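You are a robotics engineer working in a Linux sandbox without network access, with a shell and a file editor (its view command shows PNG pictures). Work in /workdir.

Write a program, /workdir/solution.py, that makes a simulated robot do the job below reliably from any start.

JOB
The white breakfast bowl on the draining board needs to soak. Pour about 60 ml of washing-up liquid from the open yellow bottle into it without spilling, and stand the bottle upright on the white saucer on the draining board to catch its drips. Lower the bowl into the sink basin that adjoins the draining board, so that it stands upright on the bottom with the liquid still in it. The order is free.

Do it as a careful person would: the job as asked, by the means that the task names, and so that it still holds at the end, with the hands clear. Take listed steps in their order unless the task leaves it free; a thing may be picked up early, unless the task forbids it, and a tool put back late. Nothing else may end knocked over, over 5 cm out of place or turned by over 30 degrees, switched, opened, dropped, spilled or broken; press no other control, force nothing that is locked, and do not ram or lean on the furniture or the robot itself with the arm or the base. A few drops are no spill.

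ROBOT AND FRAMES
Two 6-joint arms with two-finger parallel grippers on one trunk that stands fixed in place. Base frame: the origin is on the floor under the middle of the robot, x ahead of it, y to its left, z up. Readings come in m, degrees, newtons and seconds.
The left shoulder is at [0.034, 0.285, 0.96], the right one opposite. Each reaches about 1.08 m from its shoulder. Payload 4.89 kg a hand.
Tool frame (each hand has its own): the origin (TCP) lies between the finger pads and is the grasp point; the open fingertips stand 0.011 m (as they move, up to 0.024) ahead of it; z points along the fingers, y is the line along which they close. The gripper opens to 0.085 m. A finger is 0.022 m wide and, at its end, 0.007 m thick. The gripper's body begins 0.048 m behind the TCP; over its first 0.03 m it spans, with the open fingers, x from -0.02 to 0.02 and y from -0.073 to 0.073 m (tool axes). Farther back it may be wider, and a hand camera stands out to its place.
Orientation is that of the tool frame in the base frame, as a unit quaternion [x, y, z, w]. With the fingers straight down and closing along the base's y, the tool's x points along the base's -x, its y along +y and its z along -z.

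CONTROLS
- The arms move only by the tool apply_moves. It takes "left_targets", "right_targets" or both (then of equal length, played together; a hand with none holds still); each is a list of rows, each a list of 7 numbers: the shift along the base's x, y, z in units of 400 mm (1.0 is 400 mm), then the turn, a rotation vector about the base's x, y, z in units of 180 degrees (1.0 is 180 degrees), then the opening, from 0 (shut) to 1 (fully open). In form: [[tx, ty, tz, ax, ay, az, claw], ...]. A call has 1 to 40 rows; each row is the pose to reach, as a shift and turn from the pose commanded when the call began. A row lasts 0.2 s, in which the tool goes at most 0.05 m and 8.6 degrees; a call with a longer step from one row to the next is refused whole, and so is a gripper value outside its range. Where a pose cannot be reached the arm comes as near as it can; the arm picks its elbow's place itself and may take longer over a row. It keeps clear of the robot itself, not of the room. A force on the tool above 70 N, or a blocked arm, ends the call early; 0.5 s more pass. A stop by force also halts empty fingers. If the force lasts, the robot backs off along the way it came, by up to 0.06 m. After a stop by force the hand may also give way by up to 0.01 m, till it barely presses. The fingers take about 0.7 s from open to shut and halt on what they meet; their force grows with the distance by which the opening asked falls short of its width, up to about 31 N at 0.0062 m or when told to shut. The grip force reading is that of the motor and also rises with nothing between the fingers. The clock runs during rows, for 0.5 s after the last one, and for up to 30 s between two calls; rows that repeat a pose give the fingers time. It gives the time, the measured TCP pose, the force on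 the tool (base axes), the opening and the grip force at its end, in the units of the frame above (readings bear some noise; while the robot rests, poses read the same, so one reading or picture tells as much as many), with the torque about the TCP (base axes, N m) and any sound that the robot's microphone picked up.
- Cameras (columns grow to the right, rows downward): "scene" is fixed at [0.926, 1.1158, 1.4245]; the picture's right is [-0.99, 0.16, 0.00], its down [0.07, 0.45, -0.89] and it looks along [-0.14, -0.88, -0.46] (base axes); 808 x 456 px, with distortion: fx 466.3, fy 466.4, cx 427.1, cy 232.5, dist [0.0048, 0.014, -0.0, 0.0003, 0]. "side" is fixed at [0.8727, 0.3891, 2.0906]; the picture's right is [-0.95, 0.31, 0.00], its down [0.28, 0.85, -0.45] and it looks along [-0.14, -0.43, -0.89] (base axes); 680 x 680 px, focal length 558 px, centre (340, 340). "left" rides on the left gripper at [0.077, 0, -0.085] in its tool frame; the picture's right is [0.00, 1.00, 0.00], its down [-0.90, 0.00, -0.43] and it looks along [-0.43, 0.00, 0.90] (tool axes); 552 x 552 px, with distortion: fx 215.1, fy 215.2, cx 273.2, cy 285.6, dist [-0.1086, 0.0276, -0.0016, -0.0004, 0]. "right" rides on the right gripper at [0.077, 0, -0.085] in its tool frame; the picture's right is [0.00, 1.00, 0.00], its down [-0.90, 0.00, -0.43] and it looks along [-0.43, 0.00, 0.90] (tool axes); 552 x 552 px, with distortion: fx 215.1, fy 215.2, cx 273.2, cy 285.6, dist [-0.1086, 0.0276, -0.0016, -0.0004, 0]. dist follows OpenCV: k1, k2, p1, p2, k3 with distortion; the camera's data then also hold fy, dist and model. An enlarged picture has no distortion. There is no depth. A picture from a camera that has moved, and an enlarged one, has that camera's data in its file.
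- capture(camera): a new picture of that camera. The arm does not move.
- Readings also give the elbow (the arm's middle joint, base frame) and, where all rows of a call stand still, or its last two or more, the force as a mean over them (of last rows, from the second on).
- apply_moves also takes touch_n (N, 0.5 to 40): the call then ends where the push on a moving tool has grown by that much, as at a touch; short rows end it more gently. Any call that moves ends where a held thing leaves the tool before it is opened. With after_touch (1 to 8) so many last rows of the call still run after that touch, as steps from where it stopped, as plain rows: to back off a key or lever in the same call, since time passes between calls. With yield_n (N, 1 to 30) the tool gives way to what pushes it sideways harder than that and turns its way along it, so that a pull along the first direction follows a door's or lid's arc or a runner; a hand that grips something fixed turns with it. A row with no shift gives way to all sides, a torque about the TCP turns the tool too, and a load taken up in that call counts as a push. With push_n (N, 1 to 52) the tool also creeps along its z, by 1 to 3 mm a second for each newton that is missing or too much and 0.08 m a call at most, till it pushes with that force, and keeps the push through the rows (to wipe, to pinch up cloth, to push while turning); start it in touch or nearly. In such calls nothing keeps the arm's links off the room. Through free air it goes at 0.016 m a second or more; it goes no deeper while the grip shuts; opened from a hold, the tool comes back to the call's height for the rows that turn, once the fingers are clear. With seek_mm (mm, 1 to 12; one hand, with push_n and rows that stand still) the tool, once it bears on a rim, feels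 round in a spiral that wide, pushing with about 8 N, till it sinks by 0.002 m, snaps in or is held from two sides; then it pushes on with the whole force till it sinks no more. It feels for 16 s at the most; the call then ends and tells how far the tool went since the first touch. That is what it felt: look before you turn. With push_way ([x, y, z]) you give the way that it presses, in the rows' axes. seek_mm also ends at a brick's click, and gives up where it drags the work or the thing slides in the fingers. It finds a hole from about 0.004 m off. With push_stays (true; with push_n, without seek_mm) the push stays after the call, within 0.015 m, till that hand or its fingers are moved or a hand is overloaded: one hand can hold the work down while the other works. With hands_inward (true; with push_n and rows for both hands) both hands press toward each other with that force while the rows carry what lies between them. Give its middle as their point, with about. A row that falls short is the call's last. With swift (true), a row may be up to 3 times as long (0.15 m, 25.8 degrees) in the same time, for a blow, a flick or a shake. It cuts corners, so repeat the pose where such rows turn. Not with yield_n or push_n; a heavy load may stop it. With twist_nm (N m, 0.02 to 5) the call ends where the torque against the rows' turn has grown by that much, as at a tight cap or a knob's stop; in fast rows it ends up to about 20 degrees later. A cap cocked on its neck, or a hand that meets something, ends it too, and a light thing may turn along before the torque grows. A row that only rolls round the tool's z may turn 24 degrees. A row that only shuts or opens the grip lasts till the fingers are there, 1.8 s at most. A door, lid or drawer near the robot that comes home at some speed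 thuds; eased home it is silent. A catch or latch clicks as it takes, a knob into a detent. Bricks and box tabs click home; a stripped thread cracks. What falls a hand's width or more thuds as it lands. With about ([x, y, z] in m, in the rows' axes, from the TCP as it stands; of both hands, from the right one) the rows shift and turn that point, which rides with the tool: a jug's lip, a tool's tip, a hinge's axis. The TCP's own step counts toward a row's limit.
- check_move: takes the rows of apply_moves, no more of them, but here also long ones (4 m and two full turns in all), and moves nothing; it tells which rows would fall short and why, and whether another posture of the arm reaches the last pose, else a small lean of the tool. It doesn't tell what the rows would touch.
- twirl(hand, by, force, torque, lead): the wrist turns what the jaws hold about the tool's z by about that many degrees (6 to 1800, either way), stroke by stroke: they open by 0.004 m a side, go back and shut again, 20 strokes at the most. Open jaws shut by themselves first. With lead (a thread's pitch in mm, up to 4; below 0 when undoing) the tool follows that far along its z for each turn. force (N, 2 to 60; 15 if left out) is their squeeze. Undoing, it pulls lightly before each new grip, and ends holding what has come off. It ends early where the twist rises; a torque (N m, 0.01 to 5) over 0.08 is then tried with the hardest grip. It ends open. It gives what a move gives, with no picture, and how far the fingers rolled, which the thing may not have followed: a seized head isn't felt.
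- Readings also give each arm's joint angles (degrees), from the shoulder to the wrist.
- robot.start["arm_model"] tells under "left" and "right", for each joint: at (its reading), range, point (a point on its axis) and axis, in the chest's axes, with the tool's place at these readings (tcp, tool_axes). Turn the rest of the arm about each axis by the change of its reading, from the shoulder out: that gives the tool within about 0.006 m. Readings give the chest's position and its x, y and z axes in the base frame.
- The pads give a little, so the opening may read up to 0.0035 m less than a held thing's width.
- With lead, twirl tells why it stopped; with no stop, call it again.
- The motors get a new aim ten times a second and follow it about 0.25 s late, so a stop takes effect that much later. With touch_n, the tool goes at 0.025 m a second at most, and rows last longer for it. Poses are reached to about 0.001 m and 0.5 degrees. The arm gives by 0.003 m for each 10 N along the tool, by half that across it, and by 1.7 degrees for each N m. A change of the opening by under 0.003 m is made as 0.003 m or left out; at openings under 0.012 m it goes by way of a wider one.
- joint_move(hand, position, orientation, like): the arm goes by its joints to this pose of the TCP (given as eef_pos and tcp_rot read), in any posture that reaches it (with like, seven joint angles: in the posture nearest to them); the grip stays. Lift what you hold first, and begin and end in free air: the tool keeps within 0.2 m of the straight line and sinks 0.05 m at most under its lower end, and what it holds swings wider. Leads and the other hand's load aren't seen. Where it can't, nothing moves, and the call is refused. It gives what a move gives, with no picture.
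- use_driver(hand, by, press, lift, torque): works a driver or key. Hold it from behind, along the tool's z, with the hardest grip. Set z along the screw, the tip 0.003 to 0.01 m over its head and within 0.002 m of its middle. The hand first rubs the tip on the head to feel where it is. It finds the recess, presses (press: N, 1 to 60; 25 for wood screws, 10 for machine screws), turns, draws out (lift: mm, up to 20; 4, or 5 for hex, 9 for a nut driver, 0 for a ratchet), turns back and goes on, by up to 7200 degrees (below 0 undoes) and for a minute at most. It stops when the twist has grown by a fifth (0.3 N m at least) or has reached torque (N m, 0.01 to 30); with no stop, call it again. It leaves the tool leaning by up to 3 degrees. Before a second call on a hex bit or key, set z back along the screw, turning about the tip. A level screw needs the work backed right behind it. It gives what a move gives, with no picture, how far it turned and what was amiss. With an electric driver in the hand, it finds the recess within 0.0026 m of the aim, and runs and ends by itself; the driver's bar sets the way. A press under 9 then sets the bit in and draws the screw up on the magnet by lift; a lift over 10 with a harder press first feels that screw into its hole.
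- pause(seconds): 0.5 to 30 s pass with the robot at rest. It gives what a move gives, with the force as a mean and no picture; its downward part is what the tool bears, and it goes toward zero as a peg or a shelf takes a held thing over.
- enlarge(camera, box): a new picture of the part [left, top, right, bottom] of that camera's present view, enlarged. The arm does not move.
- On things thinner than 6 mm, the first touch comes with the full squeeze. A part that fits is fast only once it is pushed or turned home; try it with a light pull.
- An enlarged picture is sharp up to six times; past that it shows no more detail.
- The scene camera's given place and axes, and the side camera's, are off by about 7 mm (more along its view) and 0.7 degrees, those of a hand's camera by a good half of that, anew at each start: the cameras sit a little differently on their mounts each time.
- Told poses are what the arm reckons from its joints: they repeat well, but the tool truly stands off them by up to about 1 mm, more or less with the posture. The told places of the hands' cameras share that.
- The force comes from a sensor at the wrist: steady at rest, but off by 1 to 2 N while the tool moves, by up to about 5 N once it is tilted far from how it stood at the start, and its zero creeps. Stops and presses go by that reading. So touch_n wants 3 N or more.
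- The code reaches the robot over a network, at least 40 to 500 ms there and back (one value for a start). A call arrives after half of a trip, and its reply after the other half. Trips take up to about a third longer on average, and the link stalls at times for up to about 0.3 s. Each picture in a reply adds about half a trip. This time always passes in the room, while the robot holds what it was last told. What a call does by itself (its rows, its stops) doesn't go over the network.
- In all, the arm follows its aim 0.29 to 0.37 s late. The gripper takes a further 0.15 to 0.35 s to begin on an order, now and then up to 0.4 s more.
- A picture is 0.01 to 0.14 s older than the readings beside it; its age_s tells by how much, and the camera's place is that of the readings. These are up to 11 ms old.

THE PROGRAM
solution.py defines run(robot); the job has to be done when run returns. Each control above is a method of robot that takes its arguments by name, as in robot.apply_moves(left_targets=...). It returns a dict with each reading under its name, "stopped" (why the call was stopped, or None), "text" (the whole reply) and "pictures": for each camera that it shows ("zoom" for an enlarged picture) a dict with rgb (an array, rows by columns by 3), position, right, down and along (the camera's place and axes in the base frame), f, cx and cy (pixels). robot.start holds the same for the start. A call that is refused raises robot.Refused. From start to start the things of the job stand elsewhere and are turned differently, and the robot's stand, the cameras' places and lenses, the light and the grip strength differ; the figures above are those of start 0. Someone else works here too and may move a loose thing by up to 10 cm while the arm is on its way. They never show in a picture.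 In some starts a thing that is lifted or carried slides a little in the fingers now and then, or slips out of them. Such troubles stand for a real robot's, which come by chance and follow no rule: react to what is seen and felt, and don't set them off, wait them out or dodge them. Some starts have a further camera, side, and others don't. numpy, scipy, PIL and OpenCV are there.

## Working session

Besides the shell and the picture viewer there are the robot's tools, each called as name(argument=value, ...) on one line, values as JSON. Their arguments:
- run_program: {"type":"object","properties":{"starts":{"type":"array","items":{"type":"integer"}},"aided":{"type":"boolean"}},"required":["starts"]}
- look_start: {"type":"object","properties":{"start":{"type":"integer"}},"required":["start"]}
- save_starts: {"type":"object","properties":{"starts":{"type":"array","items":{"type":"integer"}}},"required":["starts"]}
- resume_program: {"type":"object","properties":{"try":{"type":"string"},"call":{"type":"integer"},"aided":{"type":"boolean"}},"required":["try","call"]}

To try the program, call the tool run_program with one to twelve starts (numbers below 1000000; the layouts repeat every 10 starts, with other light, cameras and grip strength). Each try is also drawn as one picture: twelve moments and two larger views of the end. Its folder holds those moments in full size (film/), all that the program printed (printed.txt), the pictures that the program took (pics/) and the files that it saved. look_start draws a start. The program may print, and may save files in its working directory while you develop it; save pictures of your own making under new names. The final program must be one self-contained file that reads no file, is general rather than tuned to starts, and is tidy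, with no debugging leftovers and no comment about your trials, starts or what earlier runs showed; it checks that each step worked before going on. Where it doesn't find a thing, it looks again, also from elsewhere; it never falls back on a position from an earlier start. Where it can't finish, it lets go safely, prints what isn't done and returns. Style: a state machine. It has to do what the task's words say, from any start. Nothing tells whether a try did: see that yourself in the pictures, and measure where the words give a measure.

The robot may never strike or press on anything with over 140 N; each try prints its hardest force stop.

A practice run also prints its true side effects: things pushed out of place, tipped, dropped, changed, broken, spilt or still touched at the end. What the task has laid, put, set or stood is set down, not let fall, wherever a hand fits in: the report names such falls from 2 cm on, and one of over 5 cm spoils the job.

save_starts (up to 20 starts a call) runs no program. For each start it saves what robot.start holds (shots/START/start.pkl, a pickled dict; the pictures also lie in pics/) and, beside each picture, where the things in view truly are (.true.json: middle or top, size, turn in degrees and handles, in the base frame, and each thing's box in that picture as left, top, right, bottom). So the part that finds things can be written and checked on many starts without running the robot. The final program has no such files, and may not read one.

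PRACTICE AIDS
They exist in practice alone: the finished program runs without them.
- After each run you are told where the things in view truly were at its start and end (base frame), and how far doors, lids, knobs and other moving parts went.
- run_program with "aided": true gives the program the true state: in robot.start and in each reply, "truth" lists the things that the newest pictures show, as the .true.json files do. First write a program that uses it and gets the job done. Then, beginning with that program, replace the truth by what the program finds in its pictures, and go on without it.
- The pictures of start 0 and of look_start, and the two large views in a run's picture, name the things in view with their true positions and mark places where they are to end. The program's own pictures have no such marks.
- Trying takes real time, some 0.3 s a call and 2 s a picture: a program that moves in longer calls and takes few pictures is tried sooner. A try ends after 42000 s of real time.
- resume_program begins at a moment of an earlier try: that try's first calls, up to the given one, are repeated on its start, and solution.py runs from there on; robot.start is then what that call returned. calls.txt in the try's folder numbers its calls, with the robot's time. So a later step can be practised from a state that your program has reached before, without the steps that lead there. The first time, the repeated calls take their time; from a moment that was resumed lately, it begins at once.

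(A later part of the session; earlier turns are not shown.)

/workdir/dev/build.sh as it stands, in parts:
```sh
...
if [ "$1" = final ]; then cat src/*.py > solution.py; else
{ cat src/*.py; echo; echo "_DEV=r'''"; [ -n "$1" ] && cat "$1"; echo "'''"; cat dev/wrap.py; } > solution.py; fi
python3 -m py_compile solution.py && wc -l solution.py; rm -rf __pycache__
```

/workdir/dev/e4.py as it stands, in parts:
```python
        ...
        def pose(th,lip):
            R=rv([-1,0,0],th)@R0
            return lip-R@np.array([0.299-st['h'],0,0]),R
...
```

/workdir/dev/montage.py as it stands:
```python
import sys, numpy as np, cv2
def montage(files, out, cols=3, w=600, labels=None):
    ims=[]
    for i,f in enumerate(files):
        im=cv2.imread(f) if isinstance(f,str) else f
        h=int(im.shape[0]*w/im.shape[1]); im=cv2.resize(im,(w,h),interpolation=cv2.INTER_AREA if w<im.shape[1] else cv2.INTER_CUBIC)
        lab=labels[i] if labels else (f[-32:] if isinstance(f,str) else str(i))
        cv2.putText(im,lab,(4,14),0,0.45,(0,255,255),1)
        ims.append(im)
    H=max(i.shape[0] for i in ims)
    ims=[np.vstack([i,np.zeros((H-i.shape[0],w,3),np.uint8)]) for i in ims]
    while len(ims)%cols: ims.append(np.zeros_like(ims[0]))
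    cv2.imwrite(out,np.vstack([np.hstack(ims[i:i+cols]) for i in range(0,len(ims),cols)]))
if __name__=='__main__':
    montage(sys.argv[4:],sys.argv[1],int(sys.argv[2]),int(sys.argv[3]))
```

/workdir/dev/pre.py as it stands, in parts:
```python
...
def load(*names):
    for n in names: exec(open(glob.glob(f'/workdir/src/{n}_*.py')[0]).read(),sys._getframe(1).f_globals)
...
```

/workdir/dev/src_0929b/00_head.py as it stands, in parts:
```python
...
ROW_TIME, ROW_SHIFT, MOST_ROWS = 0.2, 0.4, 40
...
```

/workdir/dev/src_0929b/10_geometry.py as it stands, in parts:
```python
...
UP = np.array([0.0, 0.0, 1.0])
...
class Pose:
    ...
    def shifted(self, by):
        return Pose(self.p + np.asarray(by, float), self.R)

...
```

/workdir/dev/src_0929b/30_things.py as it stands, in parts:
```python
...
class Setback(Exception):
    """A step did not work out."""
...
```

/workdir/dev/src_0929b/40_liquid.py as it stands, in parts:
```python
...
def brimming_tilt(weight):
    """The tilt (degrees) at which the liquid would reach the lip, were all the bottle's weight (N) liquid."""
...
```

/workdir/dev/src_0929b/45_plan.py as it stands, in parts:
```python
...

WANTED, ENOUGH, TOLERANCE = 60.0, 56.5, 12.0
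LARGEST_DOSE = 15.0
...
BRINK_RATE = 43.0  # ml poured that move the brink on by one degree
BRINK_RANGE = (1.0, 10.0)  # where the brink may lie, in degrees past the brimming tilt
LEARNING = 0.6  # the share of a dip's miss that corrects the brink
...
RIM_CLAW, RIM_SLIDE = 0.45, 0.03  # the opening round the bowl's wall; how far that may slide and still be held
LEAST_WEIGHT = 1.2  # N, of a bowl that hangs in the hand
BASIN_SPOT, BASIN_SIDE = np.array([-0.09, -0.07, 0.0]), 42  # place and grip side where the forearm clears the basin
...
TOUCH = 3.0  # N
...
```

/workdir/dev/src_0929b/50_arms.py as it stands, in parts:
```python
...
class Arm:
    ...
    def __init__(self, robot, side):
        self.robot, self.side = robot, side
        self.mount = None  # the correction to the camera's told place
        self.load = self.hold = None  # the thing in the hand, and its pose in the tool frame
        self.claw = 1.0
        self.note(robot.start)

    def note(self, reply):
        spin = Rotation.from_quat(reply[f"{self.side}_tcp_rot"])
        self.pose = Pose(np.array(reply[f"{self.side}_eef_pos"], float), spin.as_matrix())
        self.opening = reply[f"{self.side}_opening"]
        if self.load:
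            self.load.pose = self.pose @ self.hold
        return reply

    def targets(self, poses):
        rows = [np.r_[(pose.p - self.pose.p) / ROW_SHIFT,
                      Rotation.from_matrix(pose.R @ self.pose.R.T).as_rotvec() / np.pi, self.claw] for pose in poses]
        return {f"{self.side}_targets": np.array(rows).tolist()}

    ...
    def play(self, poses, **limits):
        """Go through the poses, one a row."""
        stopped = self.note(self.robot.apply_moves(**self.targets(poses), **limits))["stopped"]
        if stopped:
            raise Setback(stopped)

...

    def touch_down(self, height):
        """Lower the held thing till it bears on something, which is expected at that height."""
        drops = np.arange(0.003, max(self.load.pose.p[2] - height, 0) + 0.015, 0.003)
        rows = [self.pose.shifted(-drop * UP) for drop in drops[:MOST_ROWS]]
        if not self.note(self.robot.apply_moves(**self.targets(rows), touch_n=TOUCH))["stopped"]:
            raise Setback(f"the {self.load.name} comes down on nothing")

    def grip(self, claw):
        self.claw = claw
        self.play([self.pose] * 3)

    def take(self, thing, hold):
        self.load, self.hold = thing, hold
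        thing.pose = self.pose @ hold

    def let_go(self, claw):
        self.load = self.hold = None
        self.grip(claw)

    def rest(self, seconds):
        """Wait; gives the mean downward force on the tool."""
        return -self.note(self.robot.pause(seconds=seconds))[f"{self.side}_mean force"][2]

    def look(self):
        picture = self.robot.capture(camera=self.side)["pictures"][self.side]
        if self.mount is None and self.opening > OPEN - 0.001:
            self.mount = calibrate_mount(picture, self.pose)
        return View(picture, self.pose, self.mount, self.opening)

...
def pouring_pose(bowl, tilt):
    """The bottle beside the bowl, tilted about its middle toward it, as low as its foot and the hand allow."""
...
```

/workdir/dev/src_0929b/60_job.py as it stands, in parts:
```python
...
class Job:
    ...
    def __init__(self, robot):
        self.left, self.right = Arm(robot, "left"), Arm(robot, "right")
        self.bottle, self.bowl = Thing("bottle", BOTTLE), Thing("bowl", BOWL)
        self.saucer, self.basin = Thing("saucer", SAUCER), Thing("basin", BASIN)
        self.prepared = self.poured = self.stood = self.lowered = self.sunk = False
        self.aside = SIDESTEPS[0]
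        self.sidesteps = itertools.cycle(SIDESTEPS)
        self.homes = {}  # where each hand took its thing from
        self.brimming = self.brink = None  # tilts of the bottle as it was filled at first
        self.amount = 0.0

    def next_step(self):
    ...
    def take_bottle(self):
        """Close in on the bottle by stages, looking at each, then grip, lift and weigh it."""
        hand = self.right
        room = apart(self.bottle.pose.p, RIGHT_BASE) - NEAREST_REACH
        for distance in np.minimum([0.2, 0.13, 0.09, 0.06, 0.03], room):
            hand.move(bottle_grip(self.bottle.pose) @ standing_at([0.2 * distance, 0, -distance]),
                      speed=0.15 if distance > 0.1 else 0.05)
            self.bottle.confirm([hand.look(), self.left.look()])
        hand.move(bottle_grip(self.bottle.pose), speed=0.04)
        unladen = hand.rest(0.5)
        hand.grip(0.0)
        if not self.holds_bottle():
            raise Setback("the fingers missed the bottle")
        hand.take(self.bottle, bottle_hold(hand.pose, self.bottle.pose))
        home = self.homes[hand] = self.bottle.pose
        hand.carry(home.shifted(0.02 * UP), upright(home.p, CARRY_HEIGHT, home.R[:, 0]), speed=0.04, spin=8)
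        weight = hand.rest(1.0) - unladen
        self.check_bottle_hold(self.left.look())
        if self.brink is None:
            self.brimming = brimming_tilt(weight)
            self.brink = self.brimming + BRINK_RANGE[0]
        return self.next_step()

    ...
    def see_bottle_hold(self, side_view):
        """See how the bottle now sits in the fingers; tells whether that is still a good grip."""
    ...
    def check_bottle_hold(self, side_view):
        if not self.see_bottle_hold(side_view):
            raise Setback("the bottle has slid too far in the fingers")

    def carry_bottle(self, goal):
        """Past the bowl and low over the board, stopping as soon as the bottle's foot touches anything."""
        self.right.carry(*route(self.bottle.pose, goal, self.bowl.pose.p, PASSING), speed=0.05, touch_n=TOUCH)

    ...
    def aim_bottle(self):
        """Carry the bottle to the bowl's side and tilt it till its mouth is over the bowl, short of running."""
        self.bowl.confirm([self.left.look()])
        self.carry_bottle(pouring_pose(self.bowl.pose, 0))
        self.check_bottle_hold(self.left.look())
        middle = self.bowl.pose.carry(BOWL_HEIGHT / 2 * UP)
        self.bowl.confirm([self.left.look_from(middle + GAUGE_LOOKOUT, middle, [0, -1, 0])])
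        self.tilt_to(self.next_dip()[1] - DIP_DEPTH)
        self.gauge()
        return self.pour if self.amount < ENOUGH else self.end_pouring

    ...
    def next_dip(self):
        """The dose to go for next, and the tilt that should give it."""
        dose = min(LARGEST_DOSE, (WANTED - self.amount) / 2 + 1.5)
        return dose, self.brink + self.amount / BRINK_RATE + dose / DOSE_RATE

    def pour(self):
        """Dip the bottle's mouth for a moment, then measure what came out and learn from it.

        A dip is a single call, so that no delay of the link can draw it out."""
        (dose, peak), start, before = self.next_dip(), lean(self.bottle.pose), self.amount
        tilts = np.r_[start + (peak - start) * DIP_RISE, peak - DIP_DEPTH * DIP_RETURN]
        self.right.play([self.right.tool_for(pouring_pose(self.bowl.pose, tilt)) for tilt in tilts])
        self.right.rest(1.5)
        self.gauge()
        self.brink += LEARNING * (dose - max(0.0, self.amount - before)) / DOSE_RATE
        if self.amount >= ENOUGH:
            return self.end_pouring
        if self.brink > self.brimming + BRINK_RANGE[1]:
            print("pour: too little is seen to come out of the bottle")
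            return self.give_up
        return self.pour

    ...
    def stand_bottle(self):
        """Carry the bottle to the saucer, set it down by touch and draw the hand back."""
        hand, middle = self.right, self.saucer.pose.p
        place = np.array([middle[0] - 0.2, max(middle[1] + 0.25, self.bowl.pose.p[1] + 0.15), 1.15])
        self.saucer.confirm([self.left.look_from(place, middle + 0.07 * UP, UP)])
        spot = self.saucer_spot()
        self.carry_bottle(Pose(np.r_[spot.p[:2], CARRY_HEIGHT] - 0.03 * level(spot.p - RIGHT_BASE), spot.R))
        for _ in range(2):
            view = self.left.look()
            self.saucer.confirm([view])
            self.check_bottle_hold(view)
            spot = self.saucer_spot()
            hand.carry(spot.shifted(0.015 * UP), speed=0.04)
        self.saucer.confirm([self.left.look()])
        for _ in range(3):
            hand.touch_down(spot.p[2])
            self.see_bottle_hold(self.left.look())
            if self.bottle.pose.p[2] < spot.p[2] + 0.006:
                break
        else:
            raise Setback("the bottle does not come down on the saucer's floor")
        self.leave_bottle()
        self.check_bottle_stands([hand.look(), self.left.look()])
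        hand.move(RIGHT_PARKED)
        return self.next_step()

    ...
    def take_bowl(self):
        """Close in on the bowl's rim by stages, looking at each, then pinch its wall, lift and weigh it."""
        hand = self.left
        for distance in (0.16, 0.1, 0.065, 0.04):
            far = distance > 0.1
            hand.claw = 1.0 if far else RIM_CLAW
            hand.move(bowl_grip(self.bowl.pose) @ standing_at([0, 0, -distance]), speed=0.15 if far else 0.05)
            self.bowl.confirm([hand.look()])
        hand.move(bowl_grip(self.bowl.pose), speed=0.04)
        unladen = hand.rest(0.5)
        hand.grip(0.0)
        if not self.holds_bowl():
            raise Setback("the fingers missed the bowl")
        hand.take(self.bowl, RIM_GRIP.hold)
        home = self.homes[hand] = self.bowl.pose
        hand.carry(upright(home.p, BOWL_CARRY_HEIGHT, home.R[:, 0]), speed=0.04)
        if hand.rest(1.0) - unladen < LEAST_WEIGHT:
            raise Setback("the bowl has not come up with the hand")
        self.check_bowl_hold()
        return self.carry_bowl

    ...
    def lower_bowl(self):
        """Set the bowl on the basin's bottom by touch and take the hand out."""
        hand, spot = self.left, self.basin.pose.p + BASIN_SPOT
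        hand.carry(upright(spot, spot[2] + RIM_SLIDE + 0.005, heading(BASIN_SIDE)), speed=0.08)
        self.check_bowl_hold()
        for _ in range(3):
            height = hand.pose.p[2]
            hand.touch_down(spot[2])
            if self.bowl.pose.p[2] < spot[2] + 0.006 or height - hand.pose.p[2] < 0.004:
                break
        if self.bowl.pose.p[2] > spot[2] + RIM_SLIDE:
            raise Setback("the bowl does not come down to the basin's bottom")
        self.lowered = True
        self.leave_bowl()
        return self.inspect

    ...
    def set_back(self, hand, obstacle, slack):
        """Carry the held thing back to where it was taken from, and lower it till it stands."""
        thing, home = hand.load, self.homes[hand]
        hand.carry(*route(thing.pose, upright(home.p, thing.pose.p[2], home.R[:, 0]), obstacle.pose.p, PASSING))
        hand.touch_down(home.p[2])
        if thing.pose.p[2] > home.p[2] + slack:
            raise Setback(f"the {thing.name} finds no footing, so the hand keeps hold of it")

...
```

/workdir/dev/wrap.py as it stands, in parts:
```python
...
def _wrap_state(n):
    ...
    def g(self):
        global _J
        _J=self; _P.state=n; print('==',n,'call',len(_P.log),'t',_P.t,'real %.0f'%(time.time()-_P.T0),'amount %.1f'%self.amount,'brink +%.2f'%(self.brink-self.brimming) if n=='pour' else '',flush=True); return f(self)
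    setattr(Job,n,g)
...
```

run_program(starts=[90,91,92,93,95,98,80,83,84,77,73,68], aided=true)

```text
start 90: the program ran to its end; ended at 72 s after 40 calls; force stops 0; side effects: yellow soap is still touched; picture: runs/019_start90/film.png
truly, at the start (base frame, m): washing-up liquid bottle middle [0.928, -0.379, 1.03], turned 13.0 degrees; breakfast bowl middle [0.697, -0.044, 0.913], turned -72.0 degrees; saucer middle [0.983, -0.074, 0.888], turned -105.0 degrees; right sink bowl top [0.885, 0.365, 0.56], turned -90.0 degrees
truly, at the end (base frame, m): washing-up liquid bottle middle [0.699, -0.226, 1.078], turned 10.0 degrees; breakfast bowl middle [0.694, -0.097, 0.913], turned -74.0 degrees; saucer middle [0.983, -0.074, 0.888], turned -105.0 degrees; right sink bowl top [0.885, 0.365, 0.56], turned -90.0 degrees; washing-up liquid bottle cap middle [1.0, -0.35, 0.893], turned -90.0 degrees
aim_bottle: the bowl is not where it was
NOT DONE: about 60 ml poured into the bowl (0 ml measured)
NOT DONE: bottle stood upright on the saucer
NOT DONE: bowl stood upright in the basin with its liquid
real 192 t 71.7 amount 0.0

start 91: the program ran to its end; ended at 114 s after 71 calls; force stops 0; side effects: yellow soap is still touched; picture: runs/019_start91/film.png
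truly, at the start (base frame, m): washing-up liquid bottle middle [0.701, -0.257, 1.03], turned 79.0 degrees; breakfast bowl middle [0.733, -0.097, 0.914], turned 25.0 degrees; saucer middle [0.999, -0.219, 0.89], turned 104.0 degrees; right sink bowl top [0.885, 0.365, 0.56], turned -90.0 degrees
truly, at the end (base frame, m): washing-up liquid bottle middle [0.734, -0.284, 1.076], turned 65.0 degrees; breakfast bowl middle [0.733, -0.096, 0.914], turned 25.0 degrees; saucer middle [0.999, -0.219, 0.89], turned 104.0 degrees; right sink bowl top [0.885, 0.365, 0.56], turned -90.0 degrees; washing-up liquid bottle cap middle [1.0, -0.35, 0.893], turned -90.0 degrees
scale: sum 76.5 ends 80.5 seen 66.1 [0.0, 0.4, 0.43, 0.78, 0.82, 0.79]
NOT DONE: about 60 ml poured into the bowl (66 ml measured)
NOT DONE: bottle stood upright on the saucer
NOT DONE: bowl stood upright in the basin with its liquid
real 785 t 113.9 amount 66.1

start 92: the program ran to its end; ended at 44 s after 30 calls; force stops 0; side effects: yellow soap is still touched; picture: runs/019_start92/film.png
truly, at the start (base frame, m): washing-up liquid bottle middle [0.791, -0.27, 1.029], turned -5.0 degrees; breakfast bowl middle [0.726, -0.137, 0.914], turned 4.0 degrees; saucer middle [0.942, -0.116, 0.888], turned -172.0 degrees; right sink bowl top [0.885, 0.365, 0.56], turned -90.0 degrees
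truly, at the end (base frame, m): washing-up liquid bottle middle [0.796, -0.268, 1.029], turned -3.0 degrees; breakfast bowl middle [0.726, -0.137, 0.914], turned 4.0 degrees; saucer middle [0.942, -0.116, 0.888], turned -172.0 degrees; right sink bowl top [0.885, 0.365, 0.56], turned -90.0 degrees; washing-up liquid bottle cap middle [1.0, -0.35, 0.893], turned -90.0 degrees
take_bottle: the bottle has slid too far in the fingers
NOT DONE: about 60 ml poured into the bowl (0 ml measured)
NOT DONE: bottle stood upright on the saucer
NOT DONE: bowl stood upright in the basin with its liquid
real 132 t 43.5 amount 0.0

start 93: the program ran to its end; ended at 134 s after 75 calls; force stops 0; side effects: yellow soap is still touched; picture: runs/019_start93/film.png
truly, at the start (base frame, m): washing-up liquid bottle middle [0.911, -0.429, 1.031], turned 170.0 degrees; breakfast bowl middle [0.724, -0.108, 0.914], turned -58.0 degrees; saucer middle [0.997, -0.202, 0.89], turned 82.0 degrees; right sink bowl top [0.885, 0.315, 0.56], turned -90.0 degrees
truly, at the end (base frame, m): washing-up liquid bottle middle [0.728, -0.294, 1.075], turned 171.0 degrees; breakfast bowl middle [0.722, -0.107, 0.914], turned -61.0 degrees; saucer middle [0.997, -0.202, 0.89], turned 82.0 degrees; right sink bowl top [0.885, 0.315, 0.56], turned -90.0 degrees; washing-up liquid bottle cap middle [1.0, -0.4, 0.893], turned -90.0 degrees
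truly, parts that move: sink tap spout turns from -75 (shut) to 75 (open) degrees: -24 at the start, -24 to -24 on the way, -24 at the end
scale: sum 52.0 ends 54.0 seen 56.1 [0.0, 0.15, 0.14, 0.25, 0.25, 0.5, 0.52, 0.53]
NOT DONE: about 60 ml poured into the bowl (56 ml measured)
NOT DONE: bottle stood upright on the saucer
NOT DONE: bowl stood upright in the basin with its liquid
real 930 t 133.6 amount 56.1

start 95: the program ran to its end; ended at 117 s after 71 calls; force stops 0; side effects: yellow soap is still touched; picture: runs/019_start95/film.png
truly, at the start (base frame, m): washing-up liquid bottle middle [0.761, -0.262, 1.031], turned -53.0 degrees; breakfast bowl middle [0.683, -0.033, 0.912], turned -30.0 degrees; saucer middle [0.96, 0.036, 0.888], turned -125.0 degrees; right sink bowl top [0.885, 0.415, 0.56], turned -90.0 degrees
truly, at the end (base frame, m): washing-up liquid bottle middle [0.681, -0.219, 1.076], turned -66.0 degrees; breakfast bowl middle [0.685, -0.032, 0.912], turned -28.0 degrees; saucer middle [0.96, 0.036, 0.888], turned -125.0 degrees; right sink bowl top [0.885, 0.415, 0.56], turned -90.0 degrees; washing-up liquid bottle cap middle [1.0, -0.3, 0.893], turned -90.0 degrees
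scale: sum 77.5 ends 72.4 seen 69.0 [0.0, 0.35, 0.33, 0.74, 0.72, 0.71]
NOT DONE: about 60 ml poured into the bowl (69 ml measured)
NOT DONE: bottle stood upright on the saucer
NOT DONE: bowl stood upright in the basin with its liquid
real 809 t 116.6 amount 69.0

start 98: the program ran to its end; ended at 134 s after 75 calls; force stops 0; side effects: yellow soap is still touched; picture: runs/019_start98/film.png
truly, at the start (base frame, m): washing-up liquid bottle middle [0.697, -0.326, 1.03], turned -161.0 degrees; breakfast bowl middle [0.761, -0.09, 0.914], turned 80.0 degrees; saucer middle [1.064, -0.105, 0.89], turned -50.0 degrees; right sink bowl top [0.885, 0.365, 0.56], turned -90.0 degrees
truly, at the end (base frame, m): washing-up liquid bottle middle [0.763, -0.274, 1.075], turned -168.0 degrees; breakfast bowl middle [0.761, -0.091, 0.914], turned 80.0 degrees; saucer middle [1.064, -0.105, 0.89], turned -50.0 degrees; right sink bowl top [0.885, 0.365, 0.56], turned -90.0 degrees; washing-up liquid bottle cap middle [1.0, -0.35, 0.893], turned -90.0 degrees
scale: sum 54.0 ends 58.1 seen 53.6 [0.0, 0.12, 0.15, 0.39, 0.4, 0.57, 0.56, 0.57]
NOT DONE: about 60 ml poured into the bowl (54 ml measured)
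NOT DONE: bottle stood upright on the saucer
NOT DONE: bowl stood upright in the basin with its liquid
real 904 t 133.3 amount 53.6

start 80: the program ran to its end; ended at 128 s after 75 calls; force stops 0; side effects: yellow soap is still touched; picture: runs/019_start80/film.png
truly, at the start (base frame, m): washing-up liquid bottle middle [0.928, -0.38, 1.03], turned 13.0 degrees; breakfast bowl middle [0.697, -0.044, 0.913], turned -72.0 degrees; saucer middle [0.983, -0.074, 0.888], turned -105.0 degrees; right sink bowl top [0.885, 0.365, 0.56], turned -90.0 degrees
truly, at the end (base frame, m): washing-up liquid bottle middle [0.7, -0.227, 1.076], turned 10.0 degrees; breakfast bowl middle [0.699, -0.042, 0.913], turned -72.0 degrees; saucer middle [0.983, -0.074, 0.888], turned -105.0 degrees; right sink bowl top [0.885, 0.365, 0.56], turned -90.0 degrees; washing-up liquid bottle cap middle [1.0, -0.35, 0.893], turned -90.0 degrees
scale: sum 60.1 ends 56.1 seen 57.6 [0.0, 0.07, 0.04, 0.32, 0.3, 0.54, 0.54, 0.55]
NOT DONE: about 60 ml poured into the bowl (58 ml measured)
NOT DONE: bottle stood upright on the saucer
NOT DONE: bowl stood upright in the basin with its liquid
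real 938 t 128.0 amount 57.6

start 83: the program ran to its end; ended at 135 s after 71 calls; force stops 0; side effects: yellow soap is still touched; picture: runs/019_start83/film.png
truly, at the start (base frame, m): washing-up liquid bottle middle [0.911, -0.429, 1.031], turned 170.0 degrees; breakfast bowl middle [0.724, -0.108, 0.914], turned -58.0 degrees; saucer middle [0.997, -0.202, 0.89], turned 82.0 degrees; right sink bowl top [0.885, 0.315, 0.56], turned -90.0 degrees
truly, at the end (base frame, m): washing-up liquid bottle middle [0.726, -0.293, 1.077], turned 167.0 degrees; breakfast bowl middle [0.722, -0.106, 0.914], turned -61.0 degrees; saucer middle [0.997, -0.202, 0.89], turned 82.0 degrees; right sink bowl top [0.885, 0.315, 0.56], turned -90.0 degrees; washing-up liquid bottle cap middle [1.0, -0.4, 0.893], turned -90.0 degrees
truly, parts that move: sink tap spout turns from -75 (shut) to 75 (open) degrees: -24 at the start, -24 to -24 on the way, -24 at the end
scale: sum 56.1 ends 63.2 seen 57.7 [0.0, 0.25, 0.27, 0.57, 0.59, 0.62]
NOT DONE: about 60 ml poured into the bowl (58 ml measured)
NOT DONE: bottle stood upright on the saucer
NOT DONE: bowl stood upright in the basin with its liquid
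real 1026 t 133.6 amount 57.7

start 84: the program ran to its end; ended at 53 s after 40 calls; force stops 0; side effects: yellow soap is still touched; picture: runs/019_start84/film.png
truly, at the start (base frame, m): washing-up liquid bottle middle [0.784, -0.221, 1.029], turned 53.0 degrees; breakfast bowl middle [0.787, -0.012, 0.912], turned -143.0 degrees; saucer middle [0.989, -0.165, 0.889], turned 53.0 degrees; right sink bowl top [0.885, 0.365, 0.56], turned -90.0 degrees
truly, at the end (base frame, m): washing-up liquid bottle middle [0.786, -0.192, 1.075], turned 38.0 degrees; breakfast bowl middle [0.793, -0.08, 0.912], turned -143.0 degrees; saucer middle [0.989, -0.165, 0.889], turned 53.0 degrees; right sink bowl top [0.885, 0.365, 0.56], turned -90.0 degrees; washing-up liquid bottle cap middle [1.0, -0.35, 0.893], turned -90.0 degrees
aim_bottle: the bowl is not where it was
NOT DONE: about 60 ml poured into the bowl (0 ml measured)
NOT DONE: bottle stood upright on the saucer
NOT DONE: bowl stood upright in the basin with its liquid
real 148 t 53.2 amount 0.0

start 77: the program ran to its end; ended at 138 s after 75 calls; force stops 0; side effects: yellow soap is still touched; picture: runs/019_start77/film.png
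truly, at the start (base frame, m): washing-up liquid bottle middle [0.783, -0.403, 1.029], turned 96.0 degrees; breakfast bowl middle [0.774, -0.119, 0.913], turned -141.0 degrees; saucer middle [1.009, -0.137, 0.89], turned -34.0 degrees; right sink bowl top [0.885, 0.365, 0.56], turned -90.0 degrees
truly, at the end (base frame, m): washing-up liquid bottle middle [0.77, -0.305, 1.076], turned 104.0 degrees; breakfast bowl middle [0.775, -0.118, 0.913], turned -137.0 degrees; saucer middle [1.009, -0.137, 0.89], turned -34.0 degrees; right sink bowl top [0.885, 0.365, 0.56], turned -90.0 degrees; washing-up liquid bottle cap middle [1.0, -0.35, 0.893], turned -90.0 degrees
scale: sum 58.1 ends 53.0 seen 59.1 [0.0, 0.17, 0.13, 0.34, 0.31, 0.5, 0.49, 0.52]
NOT DONE: about 60 ml poured into the bowl (59 ml measured)
NOT DONE: bottle stood upright on the saucer
NOT DONE: bowl stood upright in the basin with its liquid
real 956 t 136.7 amount 59.1

start 73: the program ran to its end; ended at 168 s after 83 calls; force stops 0; side effects: yellow soap is still touched; picture: runs/019_start73/film.png
truly, at the start (base frame, m): washing-up liquid bottle middle [0.911, -0.429, 1.031], turned 170.0 degrees; breakfast bowl middle [0.724, -0.108, 0.914], turned -58.0 degrees; saucer middle [0.997, -0.202, 0.89], turned 82.0 degrees; right sink bowl top [0.885, 0.315, 0.56], turned -90.0 degrees
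truly, at the end (base frame, m): washing-up liquid bottle middle [0.728, -0.292, 1.076], turned 171.0 degrees; breakfast bowl middle [0.723, -0.106, 0.914], turned -61.0 degrees; saucer middle [0.997, -0.202, 0.89], turned 82.0 degrees; right sink bowl top [0.885, 0.315, 0.56], turned -90.0 degrees; washing-up liquid bottle cap middle [1.0, -0.4, 0.893], turned -90.0 degrees
truly, parts that move: sink tap spout turns from -75 (shut) to 75 (open) degrees: -24 at the start, -24 to -24 on the way, -24 at the end
scale: sum 70.3 ends 73.4 seen 92.0 [0.0, 0.13, 0.14, 0.09, 0.07, 0.24, 0.25, 0.44, 0.46, 0.71, 0.71, 0.72]
NOT DONE: about 60 ml poured into the bowl (92 ml measured)
NOT DONE: bottle stood upright on the saucer
NOT DONE: bowl stood upright in the basin with its liquid
real 1237 t 166.9 amount 92.0

start 68: the program ran to its end; ended at 67 s after 40 calls; force stops 0; side effects: yellow soap is still touched; picture: runs/019_start68/film.png
truly, at the start (base frame, m): washing-up liquid bottle middle [0.697, -0.326, 1.03], turned -161.0 degrees; breakfast bowl middle [0.761, -0.09, 0.914], turned 80.0 degrees; saucer middle [1.064, -0.105, 0.89], turned -50.0 degrees; right sink bowl top [0.885, 0.365, 0.56], turned -90.0 degrees
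truly, at the end (base frame, m): washing-up liquid bottle middle [0.761, -0.272, 1.076], turned -169.0 degrees; breakfast bowl middle [0.791, -0.036, 0.912], turned 77.0 degrees; saucer middle [1.064, -0.105, 0.89], turned -50.0 degrees; right sink bowl top [0.885, 0.365, 0.56], turned -90.0 degrees; washing-up liquid bottle cap middle [1.0, -0.35, 0.893], turned -90.0 degrees
aim_bottle: the bowl is not where it was
NOT DONE: about 60 ml poured into the bowl (0 ml measured)
NOT DONE: bottle stood upright on the saucer
NOT DONE: bowl stood upright in the basin with its liquid
real 180 t 66.3 amount 0.0
```

```bash
cd /workdir; cat > dev/t_pol.py <<'E'
import numpy as np,glob,re
from scipy.optimize import least_squares
np.set_printoptions(precision=2,suppress=True,linewidth=200)
import pickle
R=pickle.load(open('dev/doses_013_018.pkl','rb'))
runs=[]
for k,o in R.items():
    if '018' not in k: continue
    o=[a for a in o if a[0]=='pour']; true=[a[2] if (a[2]>25 and a[4]<0.8) else min(a[2]*1.65,a[2]+8.5) for a in o]
    runs.append((np.array([a[1] for a in o]),np.array(true)))
def dose(u,g,w): return g*w*np.logaddexp(0,u/w)
def res(p):
    out=[]
    for (pk,tr),b in zip(runs,p[3:]):
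        bef=np.r_[0,tr[:-1]]; m=dose(pk-b-bef/p[2],p[0],p[1]); out.append((np.diff(np.r_[0,tr])-m)/np.sqrt(1+(0.15*m)**2))
    return np.concatenate(out)
f=least_squares(res,np.r_[8,0.5,45,[r[0][3]-1 for r in runs]]); print(f.x,np.std(f.fun)*np.sqrt(len(f.fun)/(len(f.fun)-13)),np.abs(f.fun).max())
rng=np.random.default_rng(0)
def sim(div,add,enough,largest=15,n=6000,noise=1.5):
    F=[];N=[]
    for _ in range(n):
        b=rng.uniform(2.8,6.0); g=f.x[0]*rng.uniform(.8,1.25); sw=rng.uniform(52,54) if rng.random()<.9 else rng.uniform(25,52)
        brink=1;amt=0;tr=0;k=0
        while amt<enough and k<30:
            d=min(largest,(60-amt)/div+add); pk=brink+amt/43+d/7.5
            m=dose(pk-b-tr/f.x[2],g,f.x[1]); tr+=max(0,m+noise*rng.standard_t(6)*np.sqrt(min(m,1)+(0.15*m)**2)/1.22); k+=1
            new=tr if tr>sw else max(tr/1.65,tr-8.5); brink+=.6*(d-max(0,new-amt))/7.5; amt=new
        F.append(tr);N.append(k)
    print((div,add,enough,largest),np.percentile(F,[0,5,50,95,99,99.9]),'dips %.1f'%np.mean(N),'>69: %.3f >72: %.4f'%(np.mean(np.array(F)>69),np.mean(np.array(F)>72)))
for a in ((2,1.5,56.5),(2.5,1.5,56.5),(3,1.5,56.5),(3,2,57),(3,1.5,57.5),(4,2,57),(4,2.5,57.5),(3,1.5,57,12)): sim(*a)
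E
python3 dev/t_pol.py
```

```text
[ 6.11  0.03 33.35 86.81 87.17 89.61 89.02 89.06 86.61 88.36 87.63 90.25 86.82] 1.0132556984754664 3.10065040468847
(2, 1.5, 56.5, 15) [56.5  56.79 59.39 65.45 69.28 73.87] dips 7.6 >69: 0.011 >72: 0.0025
(2.5, 1.5, 56.5, 15) [56.5  56.7  58.7  63.73 66.69 70.67] dips 8.0 >69: 0.003 >72: 0.0007
(3, 1.5, 56.5, 15) [56.5  56.66 58.41 62.76 65.69 70.88] dips 8.5 >69: 0.002 >72: 0.0007
(3, 2, 57, 15) [57.   57.19 58.95 63.15 66.14 71.84] dips 8.4 >69: 0.003 >72: 0.0010
(3, 1.5, 57.5, 15) [57.5  57.65 59.2  62.98 65.56 71.34] dips 8.9 >69: 0.002 >72: 0.0007
(4, 2, 57, 15) [57.   57.15 58.59 62.05 64.65 68.25] dips 9.3 >69: 0.001 >72: 0.0005
(4, 2.5, 57.5, 15) [57.5  57.65 59.15 62.73 64.71 68.72] dips 9.1 >69: 0.001 >72: 0.0003
(3, 1.5, 57, 12) [57.   57.14 58.63 62.63 65.48 69.65] dips 10.1 >69: 0.001 >72: 0.0002
```

```bash
cd /workdir; python3 - <<'E'
exec(open('dev/pre.py').read())
L=pickle.load(open('runs/018_start99/log.pkl','rb'))
for i,(st,n,kw,r,dt) in list(enumerate(L))[110:120]+list(enumerate(L))[139:143]:
    print(i,n,[k for k in kw if 'targ' in k],r['time_s'],r['left_ft_force'],r['left_ft_torque'],r['left_gripper_force'],r['left_elbow'],'R',r['right_eef_pos'],r['right_elbow'],r['right_ft_force'],'%.1f'%dt)
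print(L[113][3]['left_joint angles'],L[116][3]['left_joint angles'],L[141][3]['left_joint angles'])
E
```

```text
110 apply_moves ['left_targets'] 170.2 [1.3, 1.0, -0.1] [-0.14, 0.16, -0.09] 0.0 [0.3, 0.2289, 1.2538] R [0.5201, -0.5794, 1.2109] [0.0431, -0.361, 1.3809] [-0.9, -2.4, -1.6] 3.4
111 pause [] 171.4 [1.5, 0.9, 0.0] [-0.12, 0.2, -0.11] 0.0 [0.3, 0.2289, 1.2538] R [0.5201, -0.5794, 1.2109] [0.0431, -0.361, 1.3809] [-1.0, -2.4, -1.3] 1.6
112 apply_moves ['left_targets'] 173.4 [2.7, -0.1, 2.3] [-0.09, 0.12, -0.09] 22.7 [0.3, 0.2289, 1.2538] R [0.5201, -0.5794, 1.2109] [0.0431, -0.361, 1.3809] [-0.6, -2.2, -1.3] 3.6
113 apply_moves ['left_targets'] 176.0 [0.9, 1.1, -0.5] [-0.04, 0.21, -0.12] 23.5 [0.3012, 0.234, 1.2571] R [0.5202, -0.5794, 1.2108] [0.0431, -0.361, 1.3809] [-0.9, -2.1, -1.3] 5.4
114 pause [] 177.7 [0.9, 1.1, -0.4] [-0.02, 0.2, -0.12] 22.8 [0.3012, 0.234, 1.2571] R [0.5202, -0.5794, 1.2108] [0.0431, -0.361, 1.3809] [-1.0, -2.0, -1.4] 3.7
115 apply_moves ['right_targets'] 179.0 [1.0, 0.8, -0.5] [-0.01, 0.21, -0.11] 23.2 [0.3012, 0.234, 1.2571] R [0.5202, -0.5794, 1.2108] [0.0431, -0.361, 1.3809] [-0.6, -2.2, -1.6] 2.7
116 apply_moves ['right_targets'] 180.8 [0.9, 0.8, -3.6] [0.01, 0.21, -0.12] 23.3 [0.3012, 0.234, 1.2571] R [0.4833, -0.5852, 1.2161] [0.052, -0.361, 1.381] [-0.8, -2.3, -1.4] 3.6
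117 apply_moves ['left_targets'] 183.4 [1.3, 0.2, -3.6] [0.09, 0.25, -0.07] 23.1 [0.2958, 0.2372, 1.2629] R [0.4835, -0.585, 1.2161] [0.052, -0.361, 1.381] [-0.8, -2.2, -1.2] 5.0
118 apply_moves ['left_targets'] 184.8 [1.2, 0.8, -3.6] [0.01, 0.23, -0.08] 23.1 [0.296, 0.2361, 1.2621] R [0.4835, -0.585, 1.2161] [0.052, -0.361, 1.381] [-1.1, -2.1, -1.4] 2.8
119 apply_moves ['left_targets'] 187.8 [1.8, 0.6, -1.8] [-0.02, 0.28, -0.14] 22.4 [0.3021, 0.2328, 1.2552] R [0.4835, -0.585, 1.2161] [0.052, -0.361, 1.381] [-0.7, -2.1, -1.4] 6.2
139 pause [] 223.2 [1.3, 0.3, 0.6] [-0.02, 0.17, -0.05] 0.1 [0.302, 0.2259, 1.251] R [0.5105, -0.5003, 1.2306] [-0.0001, -0.2971, 1.3621] [-0.7, -2.0, -1.8] 1.7
140 apply_moves ['left_targets'] 225.2 [2.6, -0.1, 2.4] [-0.12, 0.09, -0.04] 23.4 [0.302, 0.2259, 1.251] R [0.5105, -0.5002, 1.2306] [-0.0001, -0.2971, 1.3621] [-0.5, -1.9, -2.2] 3.5
141 apply_moves ['left_targets'] 227.0 [1.8, 0.4, -3.2] [0.07, 0.33, -0.12] 22.9 [0.3022, 0.232, 1.254] R [0.5106, -0.5003, 1.2305] [-0.0001, -0.2971, 1.3621] [-0.6, -2.1, -2.1] 4.0
142 pause [] 228.7 [2.0, 0.5, -3.1] [0.05, 0.35, -0.13] 23.3 [0.3022, 0.232, 1.254] R [0.5106, -0.5002, 1.2305] [-0.0001, -0.2971, 1.3621] [-0.7, -2.0, -2.1] 3.6
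[36.4, 45.7, 0.0, 63.7, 135.2, 85.3, 80.8] [36.5, 45.7, 0.0, 63.7, 135.2, 85.3, 80.8] [36.6, 46.2, 0.0, 63.1, 135.5, 85.7, 81.2]
```

```bash
cd /workdir; python3 - <<'E'
p='src/45_plan.py'; s=open(p).read()
s=s.replace("60.0, 56.5, 12.0","60.0, 57.5, 12.0").replace("BRINK_RANGE = (1.0, 10.0)","BRINK_RANGE = (2.0, 10.0)")
s=s.replace("LEAST_WEIGHT = 1.2  # N, of a bowl that hangs in the hand","LEAST_WEIGHT = 1.2  # N, of a bottle or bowl that hangs in the hand")
open(p,'w').write(s)
p='src/50_arms.py'; s=open(p).read()
a=s.index('    def touch_down('); b=s.index('    def take(')
s=s[:a]+'''    def touch_down(self, height):
        """Lower the held thing till it bears on something, which is expected at that height.

        An early touch is tried again, since a slide in the fingers feels the same."""
        for _ in range(3):
            start = self.pose
            drops = np.arange(0.003, max(self.load.pose.p[2] - height, 0) + 0.015, 0.003)
            rows = [start.shifted(-drop * UP) for drop in drops[:MOST_ROWS]]
            if not self.note(self.robot.apply_moves(**self.targets(rows), touch_n=TOUCH))["stopped"]:
                raise Setback(f"the {self.load.name} comes down on nothing")
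            if self.load.pose.p[2] < height + 0.006 or start.p[2] - self.pose.p[2] < 0.004:
                break

    def grip(self, claw):
        self.claw = claw
        self.play([self.pose] * 3)

    def shut(self):
        """Zero the weighing while the hand is still empty, and shut it."""
        self.unladen = self.rest(0.5)
        self.grip(0.0)

    def weigh(self):
        return self.rest(1.0) - self.unladen

'''+s[b:]
s=s.replace("        self.claw = 1.0\n        self.note(robot.start)","        self.home = None  # where that thing was taken from\n        self.claw, self.unladen = 1.0, 0.0\n        self.note(robot.start)")
open(p,'w').write(s)
p='src/60_job.py'; s=open(p).read()
s=s.replace('''        self.homes = {}  # where each hand took its thing from
        self.brimming = self.brink = None  # tilts of the bottle as it was filled at first
        self.amount = 0.0
''','''        self.weight = 0.0  # the bottle's heaviest reading; while it slides in the fingers it reads light
        self.brink = BRINK_RANGE[0]
        self.amount = 0.0
''')
s=s.replace('''        unladen = hand.rest(0.5)
        hand.grip(0.0)
''','''        hand.shut()
''')
s=s.replace("home = self.homes[hand] = ","home = hand.home = ")
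s=s.replace('''        weight = hand.rest(1.0) - unladen
        self.check_bottle_hold(self.left.look())
        if self.brink is None:
            self.brimming = brimming_tilt(weight)
            self.brink = self.brimming + BRINK_RANGE[0]
''','''        self.weight = max(self.weight, hand.weigh())
        self.check_bottle_hold(self.left.look())
''')
s=s.replace('''        self.carry_bottle(pouring_pose(self.bowl.pose, 0))
        self.check_bottle_hold(self.left.look())
''','''        self.carry_bottle(pouring_pose(self.bowl.pose, 0))
        self.check_bottle_hold(self.left.look())
        self.weight = max(self.weight, self.right.weigh())
        if self.weight < LEAST_WEIGHT:
            raise Setback("the bottle weighs too little to pour from")
''')
s=s.replace('''        dose = min(LARGEST_DOSE, (WANTED - self.amount) / 2 + 1.5)
        return dose, self.brink + self.amount''','''        dose = min(LARGEST_DOSE, (WANTED - self.amount) / 3 + 2)
        return dose, brimming_tilt(self.weight) + self.brink + self.amount''')
s=s.replace("if self.brink > self.brimming + BRINK_RANGE[1]:","if self.brink > BRINK_RANGE[1]:")
s=s.replace('''        for _ in range(3):
            hand.touch_down(spot.p[2])
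            self.see_bottle_hold(self.left.look())
            if self.bottle.pose.p[2] < spot.p[2] + 0.006:
                break
        else:
            raise''','''        hand.touch_down(spot.p[2])
        self.see_bottle_hold(self.left.look())
        if self.bottle.pose.p[2] > spot.p[2] + 0.006:
            raise''')
s=s.replace("if hand.rest(1.0) - unladen < LEAST_WEIGHT:","if hand.weigh() < LEAST_WEIGHT:")
s=s.replace('''        for _ in range(3):
            height = hand.pose.p[2]
            hand.touch_down(spot[2])
            if self.bowl.pose.p[2] < spot[2] + 0.006 or height - hand.pose.p[2] < 0.004:
                break
''','''        hand.touch_down(spot[2])
''')
s=s.replace("thing, home = hand.load, self.homes[hand]","thing, home = hand.load, hand.home")
open(p,'w').write(s)
p='dev/wrap.py'; s=open(p).read()
s=s.replace("%(self.brink-self.brimming)","%self.brink+' w %.2f'%self.weight")
open(p,'w').write(s)
E
grep -n "brimming\|homes" src/60_job.py; python3 - <<'E'
exec(open('dev/pre.py').read())
o=[]
for run in sorted(glob.glob('runs/01[68]_*')):
    L=pickle.load(open(f'{run}/log.pkl','rb')); P=[-r['right_mean force'][2] for st,n,kw,r,dt in L if n=='pause' and st=='take_bottle']
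    A=[-r['right_mean force'][2] for st,n,kw,r,dt in L if n=='apply_moves' and st=='aim_bottle' and 'left_targets' in kw]
    o.append(A[0]-P[1])
print(np.round(o,2))
E
```

```text
124:        return dose, brimming_tilt(self.weight) + self.brink + self.amount / BRINK_RATE + dose / DOSE_RATE
[-0.15 -1.13 -0.51 -0.36 -0.25 -0.22 -1.41 -0.29 -0.24 -0.4   0.06  0.08 -0.37  0.13 -0.69  0.17 -0.51 -0.18 -0.36 -0.73 -0.56 -0.06]
```

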